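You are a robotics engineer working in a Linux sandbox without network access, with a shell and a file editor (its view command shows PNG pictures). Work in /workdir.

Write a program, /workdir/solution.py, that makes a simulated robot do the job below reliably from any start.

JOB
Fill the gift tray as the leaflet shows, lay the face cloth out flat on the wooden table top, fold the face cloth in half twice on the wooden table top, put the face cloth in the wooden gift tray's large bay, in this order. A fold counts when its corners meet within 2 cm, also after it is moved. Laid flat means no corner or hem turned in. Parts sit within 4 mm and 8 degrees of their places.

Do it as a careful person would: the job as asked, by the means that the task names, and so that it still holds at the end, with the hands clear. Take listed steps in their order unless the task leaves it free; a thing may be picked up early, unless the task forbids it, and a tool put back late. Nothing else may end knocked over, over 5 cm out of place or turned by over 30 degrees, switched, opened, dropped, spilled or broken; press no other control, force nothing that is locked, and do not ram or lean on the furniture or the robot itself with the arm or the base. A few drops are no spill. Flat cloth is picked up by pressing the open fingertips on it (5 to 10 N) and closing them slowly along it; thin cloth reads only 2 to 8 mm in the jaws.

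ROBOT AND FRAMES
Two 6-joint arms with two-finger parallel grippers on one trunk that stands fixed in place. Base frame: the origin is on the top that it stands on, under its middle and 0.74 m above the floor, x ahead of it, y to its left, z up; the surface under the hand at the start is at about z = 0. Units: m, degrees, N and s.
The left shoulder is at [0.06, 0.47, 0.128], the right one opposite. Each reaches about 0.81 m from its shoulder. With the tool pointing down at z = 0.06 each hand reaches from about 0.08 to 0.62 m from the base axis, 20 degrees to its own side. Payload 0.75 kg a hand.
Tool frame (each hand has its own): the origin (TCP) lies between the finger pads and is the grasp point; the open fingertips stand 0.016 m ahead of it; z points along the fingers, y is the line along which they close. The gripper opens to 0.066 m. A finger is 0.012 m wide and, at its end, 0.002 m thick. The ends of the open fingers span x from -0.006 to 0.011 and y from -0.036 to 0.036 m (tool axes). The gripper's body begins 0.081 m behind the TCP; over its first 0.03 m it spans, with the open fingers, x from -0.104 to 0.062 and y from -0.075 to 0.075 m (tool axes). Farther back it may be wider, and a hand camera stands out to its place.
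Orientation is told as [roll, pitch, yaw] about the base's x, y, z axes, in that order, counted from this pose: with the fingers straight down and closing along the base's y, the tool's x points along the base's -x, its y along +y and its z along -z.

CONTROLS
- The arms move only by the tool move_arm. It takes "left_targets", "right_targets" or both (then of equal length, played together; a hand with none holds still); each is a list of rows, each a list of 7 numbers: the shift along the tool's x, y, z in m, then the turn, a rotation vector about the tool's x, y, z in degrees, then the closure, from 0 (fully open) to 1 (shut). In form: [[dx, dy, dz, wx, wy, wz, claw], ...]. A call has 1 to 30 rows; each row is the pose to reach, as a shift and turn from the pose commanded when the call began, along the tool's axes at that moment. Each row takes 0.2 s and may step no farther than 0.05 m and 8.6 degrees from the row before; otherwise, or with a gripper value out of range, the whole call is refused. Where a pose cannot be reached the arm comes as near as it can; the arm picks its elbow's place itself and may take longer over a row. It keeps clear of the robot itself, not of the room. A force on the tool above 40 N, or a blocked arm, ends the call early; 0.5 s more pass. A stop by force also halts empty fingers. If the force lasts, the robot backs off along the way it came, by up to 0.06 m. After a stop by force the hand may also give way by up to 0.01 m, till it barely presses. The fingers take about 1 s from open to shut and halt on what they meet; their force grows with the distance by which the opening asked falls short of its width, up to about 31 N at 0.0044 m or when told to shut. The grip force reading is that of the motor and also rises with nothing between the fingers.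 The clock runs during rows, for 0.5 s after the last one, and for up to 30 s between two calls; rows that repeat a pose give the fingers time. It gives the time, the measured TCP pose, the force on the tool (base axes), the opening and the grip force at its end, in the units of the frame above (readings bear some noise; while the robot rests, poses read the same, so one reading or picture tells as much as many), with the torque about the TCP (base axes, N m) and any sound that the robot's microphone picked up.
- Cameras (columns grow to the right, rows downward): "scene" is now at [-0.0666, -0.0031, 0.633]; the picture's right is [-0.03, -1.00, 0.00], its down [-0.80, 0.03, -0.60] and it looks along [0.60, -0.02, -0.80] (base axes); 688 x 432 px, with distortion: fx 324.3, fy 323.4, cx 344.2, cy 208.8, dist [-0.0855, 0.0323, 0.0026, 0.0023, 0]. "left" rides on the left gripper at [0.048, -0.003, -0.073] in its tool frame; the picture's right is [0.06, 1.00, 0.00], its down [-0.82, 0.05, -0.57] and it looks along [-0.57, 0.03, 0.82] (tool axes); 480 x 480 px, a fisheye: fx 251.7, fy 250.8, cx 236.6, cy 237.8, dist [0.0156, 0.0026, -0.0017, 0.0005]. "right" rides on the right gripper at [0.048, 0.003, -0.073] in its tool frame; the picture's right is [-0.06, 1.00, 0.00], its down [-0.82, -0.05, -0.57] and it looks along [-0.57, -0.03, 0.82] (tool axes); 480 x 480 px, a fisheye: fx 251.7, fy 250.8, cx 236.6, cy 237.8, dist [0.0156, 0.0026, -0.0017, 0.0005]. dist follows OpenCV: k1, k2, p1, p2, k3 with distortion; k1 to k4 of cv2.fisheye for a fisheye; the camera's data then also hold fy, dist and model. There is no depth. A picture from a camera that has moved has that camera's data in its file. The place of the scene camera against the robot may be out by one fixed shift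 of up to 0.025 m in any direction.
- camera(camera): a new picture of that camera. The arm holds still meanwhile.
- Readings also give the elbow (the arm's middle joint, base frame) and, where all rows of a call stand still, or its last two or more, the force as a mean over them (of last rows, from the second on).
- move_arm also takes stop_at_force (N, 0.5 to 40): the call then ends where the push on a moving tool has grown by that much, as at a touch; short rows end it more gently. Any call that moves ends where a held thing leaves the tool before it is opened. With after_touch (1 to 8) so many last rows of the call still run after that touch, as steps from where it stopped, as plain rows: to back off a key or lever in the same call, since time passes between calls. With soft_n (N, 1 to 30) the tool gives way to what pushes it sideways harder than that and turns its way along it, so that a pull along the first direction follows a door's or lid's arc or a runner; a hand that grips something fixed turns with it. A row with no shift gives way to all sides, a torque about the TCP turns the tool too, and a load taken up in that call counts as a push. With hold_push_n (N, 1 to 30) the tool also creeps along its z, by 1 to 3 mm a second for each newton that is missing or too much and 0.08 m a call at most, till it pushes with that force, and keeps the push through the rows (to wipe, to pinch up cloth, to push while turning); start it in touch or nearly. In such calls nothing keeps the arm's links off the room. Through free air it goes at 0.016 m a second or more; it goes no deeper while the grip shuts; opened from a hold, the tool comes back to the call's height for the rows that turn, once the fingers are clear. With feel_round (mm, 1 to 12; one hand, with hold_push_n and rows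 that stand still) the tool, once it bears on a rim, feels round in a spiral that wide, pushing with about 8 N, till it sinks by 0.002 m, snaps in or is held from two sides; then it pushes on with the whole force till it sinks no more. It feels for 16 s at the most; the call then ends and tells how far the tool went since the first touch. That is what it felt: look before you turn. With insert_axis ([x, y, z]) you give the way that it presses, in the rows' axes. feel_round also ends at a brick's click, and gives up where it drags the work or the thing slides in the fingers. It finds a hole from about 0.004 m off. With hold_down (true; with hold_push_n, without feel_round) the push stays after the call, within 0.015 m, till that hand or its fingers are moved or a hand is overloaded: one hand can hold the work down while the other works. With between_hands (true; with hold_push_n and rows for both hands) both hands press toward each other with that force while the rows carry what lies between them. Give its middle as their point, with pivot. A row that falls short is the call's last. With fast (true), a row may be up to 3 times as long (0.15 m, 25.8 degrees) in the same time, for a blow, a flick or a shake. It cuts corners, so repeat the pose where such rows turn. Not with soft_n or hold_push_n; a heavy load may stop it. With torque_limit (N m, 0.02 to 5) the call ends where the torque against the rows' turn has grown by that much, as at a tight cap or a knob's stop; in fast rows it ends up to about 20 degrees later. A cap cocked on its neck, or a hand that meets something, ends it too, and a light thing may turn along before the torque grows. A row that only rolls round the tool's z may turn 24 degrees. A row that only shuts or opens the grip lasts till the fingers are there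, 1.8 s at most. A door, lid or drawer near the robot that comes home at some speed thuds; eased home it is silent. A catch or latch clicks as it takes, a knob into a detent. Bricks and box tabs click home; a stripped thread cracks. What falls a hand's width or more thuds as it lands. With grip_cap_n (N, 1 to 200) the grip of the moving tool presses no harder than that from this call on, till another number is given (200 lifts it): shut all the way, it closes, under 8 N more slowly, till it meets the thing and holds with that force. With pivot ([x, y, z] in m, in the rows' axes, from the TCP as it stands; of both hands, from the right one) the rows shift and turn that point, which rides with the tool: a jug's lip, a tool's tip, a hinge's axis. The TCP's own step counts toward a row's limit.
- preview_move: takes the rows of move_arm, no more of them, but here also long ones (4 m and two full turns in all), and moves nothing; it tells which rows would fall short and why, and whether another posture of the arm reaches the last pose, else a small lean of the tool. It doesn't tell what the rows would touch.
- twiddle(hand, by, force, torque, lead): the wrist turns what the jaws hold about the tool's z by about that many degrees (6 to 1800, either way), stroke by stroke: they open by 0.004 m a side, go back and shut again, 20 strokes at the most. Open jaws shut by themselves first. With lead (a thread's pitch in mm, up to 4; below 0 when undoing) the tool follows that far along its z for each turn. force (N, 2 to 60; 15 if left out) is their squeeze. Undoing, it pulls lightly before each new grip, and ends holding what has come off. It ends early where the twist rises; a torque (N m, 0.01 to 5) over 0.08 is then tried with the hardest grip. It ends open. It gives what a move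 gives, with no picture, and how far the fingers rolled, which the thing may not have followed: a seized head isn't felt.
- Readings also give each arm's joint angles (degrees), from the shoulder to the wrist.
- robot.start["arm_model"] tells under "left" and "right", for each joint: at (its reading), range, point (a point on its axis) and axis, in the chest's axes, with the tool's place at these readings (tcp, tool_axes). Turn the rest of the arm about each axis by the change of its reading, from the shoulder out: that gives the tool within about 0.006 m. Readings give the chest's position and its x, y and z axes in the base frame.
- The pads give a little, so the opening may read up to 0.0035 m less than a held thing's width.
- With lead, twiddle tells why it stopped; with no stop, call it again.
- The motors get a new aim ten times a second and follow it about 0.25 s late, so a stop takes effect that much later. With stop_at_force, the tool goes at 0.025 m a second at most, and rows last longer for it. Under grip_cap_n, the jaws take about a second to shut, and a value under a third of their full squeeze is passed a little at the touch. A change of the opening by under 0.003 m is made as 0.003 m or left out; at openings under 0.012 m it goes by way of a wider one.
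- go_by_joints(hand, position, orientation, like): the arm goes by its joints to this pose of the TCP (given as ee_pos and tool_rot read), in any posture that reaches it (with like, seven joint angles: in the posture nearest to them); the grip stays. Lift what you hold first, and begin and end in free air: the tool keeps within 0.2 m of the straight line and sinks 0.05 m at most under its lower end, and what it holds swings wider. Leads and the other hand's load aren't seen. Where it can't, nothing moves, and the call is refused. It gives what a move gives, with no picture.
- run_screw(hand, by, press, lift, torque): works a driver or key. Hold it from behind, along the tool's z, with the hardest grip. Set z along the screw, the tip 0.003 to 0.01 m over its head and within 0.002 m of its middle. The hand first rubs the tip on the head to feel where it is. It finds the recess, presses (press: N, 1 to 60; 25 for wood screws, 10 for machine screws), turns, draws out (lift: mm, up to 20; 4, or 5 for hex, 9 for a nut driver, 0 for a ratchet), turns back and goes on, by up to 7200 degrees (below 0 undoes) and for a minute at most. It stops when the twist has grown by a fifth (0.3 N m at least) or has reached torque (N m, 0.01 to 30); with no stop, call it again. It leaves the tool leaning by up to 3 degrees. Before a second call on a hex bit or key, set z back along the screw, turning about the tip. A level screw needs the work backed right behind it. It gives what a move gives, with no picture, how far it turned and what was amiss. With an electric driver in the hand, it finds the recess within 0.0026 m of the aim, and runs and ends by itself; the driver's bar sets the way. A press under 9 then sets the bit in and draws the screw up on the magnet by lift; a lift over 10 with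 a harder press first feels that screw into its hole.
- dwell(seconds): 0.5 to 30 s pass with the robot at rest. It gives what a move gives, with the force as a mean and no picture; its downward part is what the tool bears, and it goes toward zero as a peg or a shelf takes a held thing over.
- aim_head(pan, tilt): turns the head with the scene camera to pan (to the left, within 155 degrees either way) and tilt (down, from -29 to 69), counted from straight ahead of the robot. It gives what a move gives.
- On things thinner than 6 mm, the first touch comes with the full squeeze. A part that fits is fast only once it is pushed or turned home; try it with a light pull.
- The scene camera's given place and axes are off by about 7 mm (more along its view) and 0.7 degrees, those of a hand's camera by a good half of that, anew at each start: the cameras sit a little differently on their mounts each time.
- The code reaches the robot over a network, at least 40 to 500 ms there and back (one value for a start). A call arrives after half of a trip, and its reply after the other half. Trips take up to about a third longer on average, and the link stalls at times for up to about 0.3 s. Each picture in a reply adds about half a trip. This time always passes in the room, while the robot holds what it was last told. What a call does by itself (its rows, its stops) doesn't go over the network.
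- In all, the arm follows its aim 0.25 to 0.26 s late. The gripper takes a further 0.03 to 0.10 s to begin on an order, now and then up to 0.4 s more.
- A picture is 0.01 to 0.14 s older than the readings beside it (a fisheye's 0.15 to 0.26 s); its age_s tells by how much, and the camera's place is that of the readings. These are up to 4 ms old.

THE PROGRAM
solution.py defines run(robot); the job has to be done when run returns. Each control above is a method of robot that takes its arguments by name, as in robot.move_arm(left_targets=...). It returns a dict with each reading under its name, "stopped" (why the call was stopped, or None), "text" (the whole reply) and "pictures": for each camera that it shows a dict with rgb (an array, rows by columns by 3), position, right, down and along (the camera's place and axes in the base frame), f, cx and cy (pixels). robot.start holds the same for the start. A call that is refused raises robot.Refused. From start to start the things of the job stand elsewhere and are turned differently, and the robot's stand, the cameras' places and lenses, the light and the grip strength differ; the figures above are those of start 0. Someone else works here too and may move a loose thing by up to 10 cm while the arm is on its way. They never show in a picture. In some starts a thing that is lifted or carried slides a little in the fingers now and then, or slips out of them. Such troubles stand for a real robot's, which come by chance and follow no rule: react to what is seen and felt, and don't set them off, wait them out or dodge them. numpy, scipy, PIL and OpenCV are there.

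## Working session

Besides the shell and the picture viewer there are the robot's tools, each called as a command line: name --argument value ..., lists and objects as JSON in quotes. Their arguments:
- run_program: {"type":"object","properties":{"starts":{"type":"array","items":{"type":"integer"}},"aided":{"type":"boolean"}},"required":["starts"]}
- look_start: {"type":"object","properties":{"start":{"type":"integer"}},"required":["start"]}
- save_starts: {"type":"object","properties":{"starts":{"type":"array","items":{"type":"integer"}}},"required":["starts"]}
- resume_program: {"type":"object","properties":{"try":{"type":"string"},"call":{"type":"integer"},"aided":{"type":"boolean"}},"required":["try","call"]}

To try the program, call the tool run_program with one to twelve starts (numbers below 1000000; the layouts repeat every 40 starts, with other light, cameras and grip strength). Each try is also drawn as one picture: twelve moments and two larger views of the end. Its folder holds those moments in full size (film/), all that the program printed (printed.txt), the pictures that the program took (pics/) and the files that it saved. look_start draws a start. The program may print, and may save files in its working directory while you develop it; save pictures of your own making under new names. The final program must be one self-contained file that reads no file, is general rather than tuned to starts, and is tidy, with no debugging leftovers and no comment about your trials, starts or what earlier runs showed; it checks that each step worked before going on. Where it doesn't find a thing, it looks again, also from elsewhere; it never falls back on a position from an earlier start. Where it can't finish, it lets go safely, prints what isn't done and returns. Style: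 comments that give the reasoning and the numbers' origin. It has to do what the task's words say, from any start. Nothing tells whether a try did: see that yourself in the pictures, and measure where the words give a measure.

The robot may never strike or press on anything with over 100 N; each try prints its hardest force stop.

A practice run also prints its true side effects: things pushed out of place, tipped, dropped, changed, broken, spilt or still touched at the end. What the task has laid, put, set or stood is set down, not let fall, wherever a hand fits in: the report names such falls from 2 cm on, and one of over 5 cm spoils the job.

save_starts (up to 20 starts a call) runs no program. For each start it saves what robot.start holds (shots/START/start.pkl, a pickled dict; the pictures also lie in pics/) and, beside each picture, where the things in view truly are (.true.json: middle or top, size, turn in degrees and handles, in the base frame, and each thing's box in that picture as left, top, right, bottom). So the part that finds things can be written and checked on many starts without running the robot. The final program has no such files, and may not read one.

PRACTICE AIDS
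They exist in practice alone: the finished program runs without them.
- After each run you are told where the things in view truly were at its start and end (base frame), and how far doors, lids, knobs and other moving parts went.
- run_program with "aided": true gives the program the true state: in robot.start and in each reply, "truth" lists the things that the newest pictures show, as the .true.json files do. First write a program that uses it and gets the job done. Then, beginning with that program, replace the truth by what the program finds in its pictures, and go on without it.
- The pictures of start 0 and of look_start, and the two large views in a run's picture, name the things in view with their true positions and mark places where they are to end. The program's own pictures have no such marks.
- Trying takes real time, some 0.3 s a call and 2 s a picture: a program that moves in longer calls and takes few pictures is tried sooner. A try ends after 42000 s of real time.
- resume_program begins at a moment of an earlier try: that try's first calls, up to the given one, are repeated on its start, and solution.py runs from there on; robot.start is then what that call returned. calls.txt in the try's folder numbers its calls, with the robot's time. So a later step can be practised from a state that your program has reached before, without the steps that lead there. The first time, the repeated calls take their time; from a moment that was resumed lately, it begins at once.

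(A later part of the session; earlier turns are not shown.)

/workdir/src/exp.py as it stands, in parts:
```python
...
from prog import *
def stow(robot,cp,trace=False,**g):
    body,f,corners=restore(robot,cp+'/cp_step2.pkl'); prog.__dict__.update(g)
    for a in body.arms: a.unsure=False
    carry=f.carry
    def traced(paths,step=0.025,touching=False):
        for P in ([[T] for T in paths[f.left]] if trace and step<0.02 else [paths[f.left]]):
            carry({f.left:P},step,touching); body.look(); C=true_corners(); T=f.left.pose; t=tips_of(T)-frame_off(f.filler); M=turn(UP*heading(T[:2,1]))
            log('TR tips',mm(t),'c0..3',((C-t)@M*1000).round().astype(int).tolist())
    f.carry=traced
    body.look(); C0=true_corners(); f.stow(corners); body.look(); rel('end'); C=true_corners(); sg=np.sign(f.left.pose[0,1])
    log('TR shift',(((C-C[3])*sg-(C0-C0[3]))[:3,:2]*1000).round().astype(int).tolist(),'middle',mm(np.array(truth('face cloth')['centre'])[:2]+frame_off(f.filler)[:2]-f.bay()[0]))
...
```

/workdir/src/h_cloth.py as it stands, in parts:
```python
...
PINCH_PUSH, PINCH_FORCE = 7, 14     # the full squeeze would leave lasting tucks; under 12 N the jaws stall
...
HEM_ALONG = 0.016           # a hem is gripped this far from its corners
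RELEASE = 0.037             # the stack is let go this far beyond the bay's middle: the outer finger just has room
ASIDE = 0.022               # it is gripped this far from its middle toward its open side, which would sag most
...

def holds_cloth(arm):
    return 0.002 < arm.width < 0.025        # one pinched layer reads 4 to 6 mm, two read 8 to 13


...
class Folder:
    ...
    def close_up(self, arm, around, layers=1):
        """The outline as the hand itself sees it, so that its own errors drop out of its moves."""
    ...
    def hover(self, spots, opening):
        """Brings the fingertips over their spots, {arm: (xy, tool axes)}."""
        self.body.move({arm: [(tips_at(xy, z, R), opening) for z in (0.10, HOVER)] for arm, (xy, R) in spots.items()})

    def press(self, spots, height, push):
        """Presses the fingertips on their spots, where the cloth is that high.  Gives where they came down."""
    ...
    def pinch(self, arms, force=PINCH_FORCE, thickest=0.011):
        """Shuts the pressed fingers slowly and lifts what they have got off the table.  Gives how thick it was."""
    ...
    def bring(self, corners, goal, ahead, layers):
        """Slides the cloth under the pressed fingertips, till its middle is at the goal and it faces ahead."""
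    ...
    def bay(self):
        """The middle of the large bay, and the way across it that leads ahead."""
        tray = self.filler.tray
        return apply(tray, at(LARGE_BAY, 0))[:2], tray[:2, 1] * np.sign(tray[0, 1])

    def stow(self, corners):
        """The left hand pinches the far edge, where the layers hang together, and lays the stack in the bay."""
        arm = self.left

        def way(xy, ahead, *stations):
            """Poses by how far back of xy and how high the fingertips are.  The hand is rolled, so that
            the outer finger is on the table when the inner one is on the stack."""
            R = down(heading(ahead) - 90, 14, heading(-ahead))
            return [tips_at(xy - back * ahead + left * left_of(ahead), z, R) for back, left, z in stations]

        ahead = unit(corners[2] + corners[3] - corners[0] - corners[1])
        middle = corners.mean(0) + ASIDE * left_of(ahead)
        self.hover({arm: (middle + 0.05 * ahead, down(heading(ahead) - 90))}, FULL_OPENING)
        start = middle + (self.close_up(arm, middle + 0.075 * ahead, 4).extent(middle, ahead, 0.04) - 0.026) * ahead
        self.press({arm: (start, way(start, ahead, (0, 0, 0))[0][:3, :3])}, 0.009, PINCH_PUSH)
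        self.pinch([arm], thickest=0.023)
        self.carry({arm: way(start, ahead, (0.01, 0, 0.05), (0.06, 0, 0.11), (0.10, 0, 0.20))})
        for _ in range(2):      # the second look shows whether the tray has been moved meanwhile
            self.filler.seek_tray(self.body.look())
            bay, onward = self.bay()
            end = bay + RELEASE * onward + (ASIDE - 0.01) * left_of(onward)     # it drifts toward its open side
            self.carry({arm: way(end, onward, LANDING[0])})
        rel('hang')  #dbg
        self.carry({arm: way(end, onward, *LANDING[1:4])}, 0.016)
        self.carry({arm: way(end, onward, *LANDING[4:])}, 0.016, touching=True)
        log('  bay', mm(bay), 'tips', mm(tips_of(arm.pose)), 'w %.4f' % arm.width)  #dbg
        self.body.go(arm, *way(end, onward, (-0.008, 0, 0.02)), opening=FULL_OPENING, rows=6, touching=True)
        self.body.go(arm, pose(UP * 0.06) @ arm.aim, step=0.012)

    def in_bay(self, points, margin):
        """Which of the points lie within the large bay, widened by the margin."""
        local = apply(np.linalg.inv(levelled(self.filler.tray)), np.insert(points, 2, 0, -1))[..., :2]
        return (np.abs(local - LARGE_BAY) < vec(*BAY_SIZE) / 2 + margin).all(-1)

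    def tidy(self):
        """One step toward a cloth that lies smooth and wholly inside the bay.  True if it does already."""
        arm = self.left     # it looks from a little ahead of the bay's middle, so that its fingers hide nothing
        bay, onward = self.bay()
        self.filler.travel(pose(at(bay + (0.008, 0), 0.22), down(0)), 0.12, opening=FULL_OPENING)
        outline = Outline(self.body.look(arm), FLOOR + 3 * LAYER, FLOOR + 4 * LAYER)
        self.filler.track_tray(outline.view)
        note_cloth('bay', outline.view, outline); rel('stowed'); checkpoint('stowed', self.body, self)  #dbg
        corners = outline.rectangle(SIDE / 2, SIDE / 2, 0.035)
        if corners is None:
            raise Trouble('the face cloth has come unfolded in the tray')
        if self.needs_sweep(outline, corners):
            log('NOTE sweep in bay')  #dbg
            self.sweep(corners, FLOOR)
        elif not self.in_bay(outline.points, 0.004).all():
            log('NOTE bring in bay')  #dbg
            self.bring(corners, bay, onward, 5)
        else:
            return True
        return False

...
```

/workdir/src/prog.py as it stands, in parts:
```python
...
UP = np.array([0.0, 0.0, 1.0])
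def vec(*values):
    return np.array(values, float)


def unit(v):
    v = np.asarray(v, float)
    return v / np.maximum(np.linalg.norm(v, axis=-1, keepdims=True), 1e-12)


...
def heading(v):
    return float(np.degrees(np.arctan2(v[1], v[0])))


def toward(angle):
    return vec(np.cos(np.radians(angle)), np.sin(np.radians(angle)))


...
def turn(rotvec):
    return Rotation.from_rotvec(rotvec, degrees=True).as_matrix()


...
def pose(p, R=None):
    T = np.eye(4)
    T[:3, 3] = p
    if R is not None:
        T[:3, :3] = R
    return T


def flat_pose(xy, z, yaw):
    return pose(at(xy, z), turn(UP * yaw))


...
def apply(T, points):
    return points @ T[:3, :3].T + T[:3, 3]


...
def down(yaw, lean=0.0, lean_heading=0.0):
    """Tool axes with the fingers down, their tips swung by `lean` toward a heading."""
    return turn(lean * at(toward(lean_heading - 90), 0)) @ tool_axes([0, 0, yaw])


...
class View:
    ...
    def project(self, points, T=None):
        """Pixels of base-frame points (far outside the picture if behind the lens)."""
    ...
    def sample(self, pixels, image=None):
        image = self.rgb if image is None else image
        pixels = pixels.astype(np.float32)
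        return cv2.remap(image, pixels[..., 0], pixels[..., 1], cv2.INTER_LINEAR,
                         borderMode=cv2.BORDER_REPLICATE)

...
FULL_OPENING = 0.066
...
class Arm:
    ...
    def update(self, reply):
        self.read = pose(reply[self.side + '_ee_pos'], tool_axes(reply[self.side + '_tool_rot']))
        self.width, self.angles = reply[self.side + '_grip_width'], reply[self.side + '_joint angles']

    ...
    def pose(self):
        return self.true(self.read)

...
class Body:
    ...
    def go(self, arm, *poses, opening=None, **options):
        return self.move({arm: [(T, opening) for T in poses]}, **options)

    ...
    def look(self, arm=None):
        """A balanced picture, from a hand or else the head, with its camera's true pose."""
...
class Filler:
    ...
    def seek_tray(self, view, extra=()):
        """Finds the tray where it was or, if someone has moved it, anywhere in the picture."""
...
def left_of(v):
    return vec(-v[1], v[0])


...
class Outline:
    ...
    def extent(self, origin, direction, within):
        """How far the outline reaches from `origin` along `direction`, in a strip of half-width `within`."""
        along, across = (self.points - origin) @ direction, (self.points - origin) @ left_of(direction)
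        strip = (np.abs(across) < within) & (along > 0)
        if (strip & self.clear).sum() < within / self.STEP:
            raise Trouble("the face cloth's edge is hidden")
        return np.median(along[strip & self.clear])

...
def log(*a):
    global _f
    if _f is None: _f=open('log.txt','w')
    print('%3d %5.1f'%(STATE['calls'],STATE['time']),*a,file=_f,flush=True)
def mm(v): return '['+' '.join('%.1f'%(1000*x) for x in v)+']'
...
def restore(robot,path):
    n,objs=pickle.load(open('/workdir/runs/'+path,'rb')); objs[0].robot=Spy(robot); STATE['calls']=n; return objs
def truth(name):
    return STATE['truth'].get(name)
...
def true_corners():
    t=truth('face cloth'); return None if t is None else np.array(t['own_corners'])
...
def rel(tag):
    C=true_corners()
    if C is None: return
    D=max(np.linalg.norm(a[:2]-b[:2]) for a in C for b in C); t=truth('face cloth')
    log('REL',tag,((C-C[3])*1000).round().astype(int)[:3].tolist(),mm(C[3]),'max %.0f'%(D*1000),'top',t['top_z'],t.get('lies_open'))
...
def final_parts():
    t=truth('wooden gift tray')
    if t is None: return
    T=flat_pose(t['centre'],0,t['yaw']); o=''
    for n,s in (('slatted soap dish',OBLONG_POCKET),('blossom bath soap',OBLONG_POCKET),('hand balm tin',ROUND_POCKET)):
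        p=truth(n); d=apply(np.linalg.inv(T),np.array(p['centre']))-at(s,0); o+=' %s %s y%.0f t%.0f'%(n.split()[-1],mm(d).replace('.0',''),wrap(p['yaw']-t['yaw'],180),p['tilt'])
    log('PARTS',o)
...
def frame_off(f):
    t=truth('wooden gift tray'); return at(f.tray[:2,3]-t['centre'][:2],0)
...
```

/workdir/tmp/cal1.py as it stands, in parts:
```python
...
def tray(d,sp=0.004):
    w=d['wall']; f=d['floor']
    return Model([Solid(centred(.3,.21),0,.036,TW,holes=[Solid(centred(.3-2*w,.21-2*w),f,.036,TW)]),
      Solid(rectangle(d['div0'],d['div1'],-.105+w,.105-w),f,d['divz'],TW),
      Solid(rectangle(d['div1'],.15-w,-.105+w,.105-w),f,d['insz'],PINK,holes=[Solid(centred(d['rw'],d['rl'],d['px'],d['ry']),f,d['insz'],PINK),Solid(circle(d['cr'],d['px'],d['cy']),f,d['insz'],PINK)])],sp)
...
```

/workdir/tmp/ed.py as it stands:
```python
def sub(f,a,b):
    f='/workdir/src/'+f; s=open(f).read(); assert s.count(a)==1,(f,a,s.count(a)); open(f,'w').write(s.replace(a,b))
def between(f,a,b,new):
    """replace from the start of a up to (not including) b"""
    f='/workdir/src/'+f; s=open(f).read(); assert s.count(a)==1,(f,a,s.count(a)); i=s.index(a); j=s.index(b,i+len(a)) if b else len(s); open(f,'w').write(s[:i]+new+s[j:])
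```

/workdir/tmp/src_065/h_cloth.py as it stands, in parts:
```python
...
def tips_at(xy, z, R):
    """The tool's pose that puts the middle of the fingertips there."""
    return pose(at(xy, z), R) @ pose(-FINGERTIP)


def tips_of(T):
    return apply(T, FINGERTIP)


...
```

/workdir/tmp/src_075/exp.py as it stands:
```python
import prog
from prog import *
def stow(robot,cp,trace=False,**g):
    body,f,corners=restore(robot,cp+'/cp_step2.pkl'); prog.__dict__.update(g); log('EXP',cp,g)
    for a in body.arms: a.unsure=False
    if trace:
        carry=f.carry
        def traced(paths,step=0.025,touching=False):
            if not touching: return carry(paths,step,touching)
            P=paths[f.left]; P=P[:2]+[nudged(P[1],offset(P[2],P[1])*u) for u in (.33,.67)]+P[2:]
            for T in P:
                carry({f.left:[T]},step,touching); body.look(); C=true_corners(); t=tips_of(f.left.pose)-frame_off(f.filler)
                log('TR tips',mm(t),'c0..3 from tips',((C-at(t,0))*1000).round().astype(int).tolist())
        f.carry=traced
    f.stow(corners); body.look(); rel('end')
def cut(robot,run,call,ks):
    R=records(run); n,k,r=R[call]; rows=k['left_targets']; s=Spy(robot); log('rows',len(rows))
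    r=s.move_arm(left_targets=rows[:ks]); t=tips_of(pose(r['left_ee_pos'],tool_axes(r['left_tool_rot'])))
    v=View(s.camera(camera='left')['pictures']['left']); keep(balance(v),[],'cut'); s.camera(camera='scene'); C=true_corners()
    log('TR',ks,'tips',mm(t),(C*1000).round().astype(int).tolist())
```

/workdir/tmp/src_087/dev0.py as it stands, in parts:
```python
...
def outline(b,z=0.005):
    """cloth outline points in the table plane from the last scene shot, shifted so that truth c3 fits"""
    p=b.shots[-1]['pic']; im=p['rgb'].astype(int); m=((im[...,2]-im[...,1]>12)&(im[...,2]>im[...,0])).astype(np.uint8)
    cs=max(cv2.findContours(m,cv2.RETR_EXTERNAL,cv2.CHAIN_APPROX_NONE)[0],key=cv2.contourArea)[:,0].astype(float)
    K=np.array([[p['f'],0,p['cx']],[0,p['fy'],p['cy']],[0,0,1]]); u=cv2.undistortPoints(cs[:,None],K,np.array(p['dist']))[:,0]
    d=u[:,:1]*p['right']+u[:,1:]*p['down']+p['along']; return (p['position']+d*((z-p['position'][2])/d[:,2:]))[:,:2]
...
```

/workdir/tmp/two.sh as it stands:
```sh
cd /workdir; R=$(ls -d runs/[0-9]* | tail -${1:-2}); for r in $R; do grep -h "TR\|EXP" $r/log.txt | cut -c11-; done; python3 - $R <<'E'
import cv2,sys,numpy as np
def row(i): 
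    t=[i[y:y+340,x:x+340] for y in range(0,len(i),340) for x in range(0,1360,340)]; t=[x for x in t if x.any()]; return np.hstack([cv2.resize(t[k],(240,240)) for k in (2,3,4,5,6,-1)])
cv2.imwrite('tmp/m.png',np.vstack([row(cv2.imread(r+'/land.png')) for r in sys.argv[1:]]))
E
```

View /workdir/tmp/m.png

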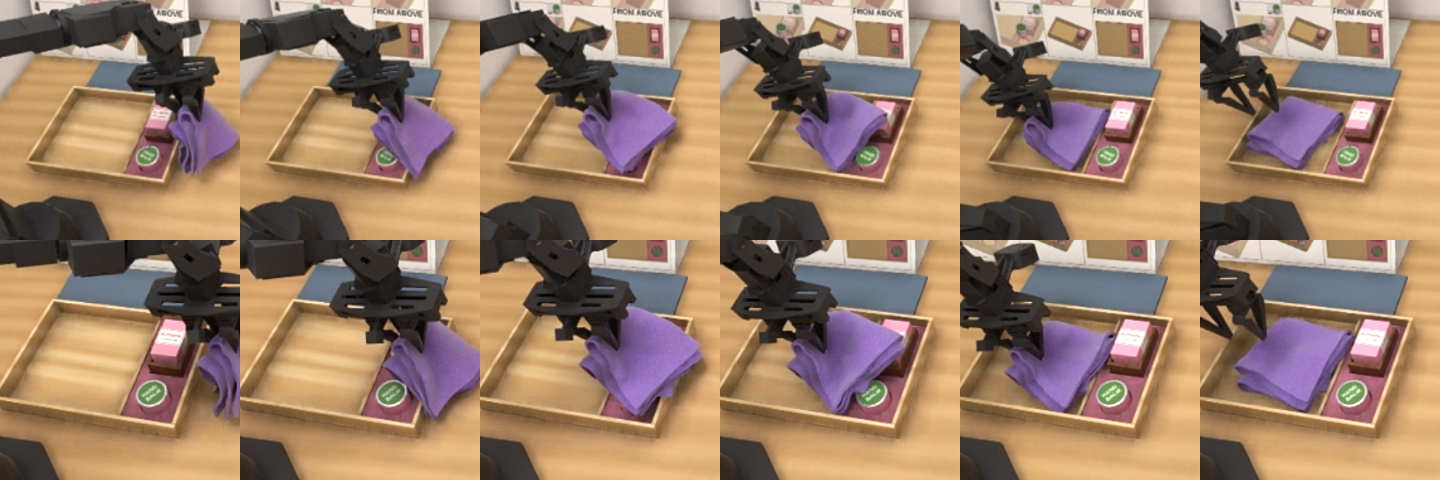

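```bash
cd /workdir; cp -r src tmp/src_093; cd tmp; cat > e1.py <<'EOF'
from ed import *
between('h_cloth.py',"RELEASE = 0.037","\n\ndef holds_cloth",'''RELEASE = 0.035             # the stack is let go this far beyond the bay's middle: the outer finger just has room
ASIDE = 0.022               # it is gripped this far from its middle toward its open side, which would sag most
# Hanging free, the stack's layers fan out and curl, and they tuck under when it lands.  So it is towed, its
# tail always borne by the table or the tray.  How far the fingertips are short of the spot of release, and their
# height, which clears the soap by 0.03 m:
TOW = (0.24, 0.085), (0.15, 0.09), (0.09, 0.072), (0.04, 0.045), (0.008, 0.026), (0, 0.018)
TRAILING = (0, 0.1, 0.2, 0.35), (0, 0.45, 0.78, 1)      # way gone, and the share of a turn that a 0.11 m tail follows
''')
sub('h_cloth.py','''and the way across it that leads ahead."""''','''and the way along the tray that leads to the left."""''')
sub('h_cloth.py',"tray[:2, 1] * np.sign(tray[0, 1])","tray[:2, 0] * np.sign(tray[1, 0])")
between('h_cloth.py',"    def stow(","    def in_bay(",'''    def stow(self, corners):
        """The left hand pinches the far edge, where the layers hang together, and tows the stack into the bay."""
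        arm = self.left

        def rolled(facing):     # so the outer finger is on the table when the inner one is on the stack
            return down(facing - 90, 14, facing + 180)

        def towing(xy, z):
            share = np.interp(np.linalg.norm(xy - start), *TRAILING)
            return tips_at(xy, z, rolled(heading(ahead) + share * (heading(onward) - heading(ahead))))

        self.filler.seek_tray(self.outline.view)
        ahead = unit(corners[2] + corners[3] - corners[0] - corners[1])
        middle = corners.mean(0) + ASIDE * left_of(ahead)
        self.hover({arm: (middle + 0.05 * ahead, down(heading(ahead) - 90))}, FULL_OPENING)
        start = middle + (self.close_up(arm, middle + 0.075 * ahead, 4).extent(middle, ahead, 0.04) - 0.026) * ahead
        self.press({arm: (start, rolled(heading(ahead)))}, 0.009, PINCH_PUSH)
        self.pinch([arm], thickest=0.023)
        self.filler.seek_tray(self.body.look())     # someone may have moved it meanwhile
        bay, onward = self.bay()
        end = bay + RELEASE * onward + (ASIDE - 0.01) * left_of(onward)     # it drifts toward its open side
        # It sets off at 60 degrees; a sharper turn would push its open corner backward.
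        way = [(start + gone * toward(heading(ahead) + 60), z) for gone, z in ((0.02, 0.035), (0.07, 0.06))]
        way += [(end - short * onward, z) for short, z in TOW]
        self.carry({arm: [towing(*station) for station in way]}, 0.016, touching=True)
        log('  bay', mm(bay), 'tips', mm(tips_of(arm.pose)), 'w %.4f' % arm.width)  #dbg
        self.body.go(arm, towing(end + 0.008 * onward, 0.02), opening=FULL_OPENING, rows=6, touching=True)
        self.body.go(arm, pose(UP * 0.06) @ arm.aim, step=0.012)

''')
sub('h_cloth.py',"self.bring(corners, bay, onward, 5)","self.bring(corners, bay, -left_of(onward), 5)")
s=open('/workdir/src/exp.py').read()
s+='''
def tow(robot,cp,**g):
    body,f,corners=restore(robot,cp+'/cp_step2.pkl'); prog.__dict__.update(g); arm=body.left; ims=[]
    for a in body.arms: a.unsure=False
    def see():
        v=body.look(); t=truth('wooden gift tray'); T=flat_pose(t['centre'],0,t['yaw'])@flat_pose((-0.144,-0.099),0,90); C=true_corners(); M=turn(UP*heading(arm.pose[:2,1])) if ims else np.eye(3)
        log('TR tips',(apply(np.linalg.inv(T),tips_of(arm.pose)-frame_off(f.filler))*1000).round().astype(int).tolist(),'c3',(apply(np.linalg.inv(T),C[3])*1000).round().astype(int).tolist(),'c0..2',((C-C[3])[:3]@M*1000).round().astype(int).tolist(),truth('face cloth').get('lies_open'),'w %.4f'%arm.width)
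        u=v.project(vec(*truth('face cloth')['centre'])); ims.append(np.clip(v.sample(u+np.stack(np.meshgrid(*[np.linspace(-75,75,340)]*2),-1))*1.2,0,255).astype(np.uint8)[:,:,::-1])
    carry=f.carry
    def traced(paths,step=0.025,touching=False):
        for T in paths[arm]: carry({arm:[T]},step,touching); see()
    f.carry=traced; see(); f.stow(corners); see(); rel('end'); final_parts(); log('TR middle',mm(np.array(truth('face cloth')['centre'])[:2]+frame_off(f.filler)[:2]-f.bay()[0]))
    while len(ims)%4: ims.append(np.zeros_like(ims[0]))
    cv2.imwrite('land.png',np.vstack([np.hstack(ims[i:i+4]) for i in range(0,len(ims),4)]))
'''
open('/workdir/src/exp.py','w').write(s)
EOF
python3 e1.py; cd ..; python3 build.py dev tmp/main_q.py; printf 'tow(robot,"091_start69")\n' > tmp/queue.txt
```

```text
(no output)
```

resume_program --try "091_start69" --call 275 --aided true

```text
start 69: the program crashed; ended at 407 s after 0 calls; force stops 0; side effects: none; picture: runs/104_start69/film.png
truly, at the start (base frame, m): wooden gift tray middle [0.316, 0.44, 0.018], turned -90.0 degrees; slatted soap dish middle [0.486, 0.535, 0.024], turned -90.0 degrees; blossom bath soap middle [0.486, 0.445, 0.021], turned -90.0 degrees; hand balm tin middle [0.49, 0.328, 0.025], turned -98.0 degrees; face cloth middle [0.423, -0.361, 0.007], its own corners [[0.422, -0.413, 0.008], [0.603, -0.468, 0.024], [0.334, -0.355, 0.008], [0.272, -0.229, 0.003]], 62% lying open; wooden table top top [0.346, 0.12, 0.0], turned -90.0 degrees; wooden gift tray's large bay top [0.316, 0.487, 0.006], turned -90.0 degrees; gift board middle [0.486, 0.45, 0.004], turned -90.0 degrees; bath gift leaflet middle [0.636, 0.55, 0.133], turned -90.0 degrees
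truly, at the end (base frame, m): wooden gift tray middle [0.319, 0.441, 0.018], turned -90.0 degrees; slatted soap dish middle [0.355, 0.342, 0.022], turned -90.0 degrees; blossom bath soap middle [0.355, 0.342, 0.045], turned -90.0 degrees; hand balm tin middle [0.263, 0.34, 0.023], turned -96.0 degrees; face cloth middle [0.24, 0.001, 0.013], its own corners [[0.174, 0.074, 0.024], [0.175, 0.078, 0.014], [0.168, 0.075, 0.011], [0.169, 0.066, 0.003]], 26% lying open; wooden table top top [0.346, 0.12, 0.0], turned -90.0 degrees; wooden gift tray's large bay top [0.319, 0.488, 0.006], turned -90.0 degrees; microwave door middle [0.346, -0.804, 0.311], turned to 0.0 degrees (shut 0.0, open 100.0); gift board middle [0.486, 0.45, 0.004], turned -90.0 degrees; bath gift leaflet middle [0.636, 0.55, 0.133], turned -90.0 degrees
truly, parts that move: microwave door turns from 0 (shut) to 100 (open) degrees: 0 at the start, 0 to 0 on the way, 0 at the end; top left sink unit drawer slides from 0 (shut) to 475 (open) mm: 0 at the start, 0 to 0 on the way, 0 at the end
Traceback (most recent call last):
  File "solution.py", line 4, in run
    import importlib, exp
  File "/workdir/src/exp.py", line 39, in <module>
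    W1=((0.155,0.09,0.20),(0.145,0.155,0.20),(0.145,0.155,0.12),(0.14,0.07,0.112))+LANDING[2:]
                                                                                   ^^^^^^^
NameError: name 'LANDING' is not defined
```

```bash
sh /workdir/tmp/two.sh 1
```

```text
grep: runs/104_start69/log.txt: No such file or directory
[ WARN:0@0.012] global loadsave.cpp:275 findDecoder imread_('runs/104_start69/land.png'): can't open/read file: check file path/integrity
Traceback (most recent call last):
  File "<stdin>", line 4, in <module>
  File "<stdin>", line 3, in row
TypeError: object of type 'NoneType' has no len()
```

View /workdir/tmp/m.png

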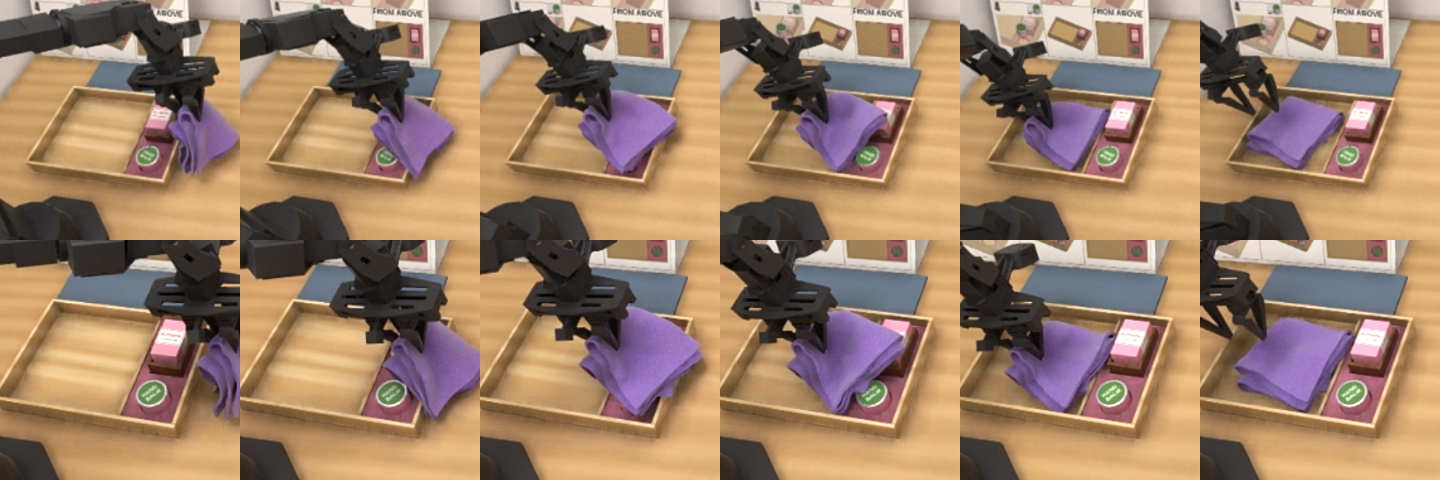

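```bash
cd /workdir; ls src tmp | head -120; wc -l src/*.py tmp/final_093.py
```

```text
src:
__pycache__
a_geom.py
b_fit.py
c_things.py
d_arm.py
dbgtools.py
dev0.py
e_cal.py
exp.py
f_parts.py
g_outline.py
h_cloth.py
i_run.py
prog.py

tmp:
a.png
ag.py
b.png
b1.py
cal1.py
cal2.py
cal3.py
cal4.py
cal5.py
cases.py
cl.sh
col.py
cr.py
cr2.py
cr3.py
dbg.py
dish2.py
dishc.py
ds.sh
e1.py
ed.py
err1.pkl
err1.py
err2.py
exp_061.py
f1.py
final_087.py
final_093.py
fr.py
fs.py
full.py
h_cloth_061.py
h_cloth_far.py
hem.py
hem2.py
kk.py
ks.py
l.sh
laid.pkl
last.py
last.sh
loc.py
locs.pkl
m.png
main_cal.py
main_cloth.py
main_drop.py
main_drop2.py
main_parts.py
main_q.py
mont.py
o0.txt
o1.txt
o2.txt
pairs.py
pp.py
ps.sh
puts.py
puts2.py
q.sh
queue.txt
roll.py
rp
rp.py
rp2.py
rp6.py
rp_089_start63
rp_089_start66
rp_089_start72
rp_089_start75
rp_089_start78
rp_090_start75
rp_092_start81
rp_092_start84
rp_092_start87
rp_092_start90
rp_092_start93
s0.py
sep.py
sh.py
sheet.py
sheet0.png
sheet1.png
sheet2.png
sheet3.png
sheetb.png
src_065
src_067
src_069
src_075
src_087
src_093
step2.pkl
t1.py
t2.py
t3.py
t4.py
tail.py
two.sh
unused.py
v1.png
v2.png
w.py
   172 src/a_geom.py
   352 src/b_fit.py
   102 src/c_things.py
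   287 src/d_arm.py
   108 src/dbgtools.py
   152 src/dev0.py
   119 src/e_cal.py
    60 src/exp.py
   470 src/f_parts.py
   165 src/g_outline.py
   366 src/h_cloth.py
    28 src/i_run.py
  2180 src/prog.py
  2017 tmp/final_093.py
  6578 total
```

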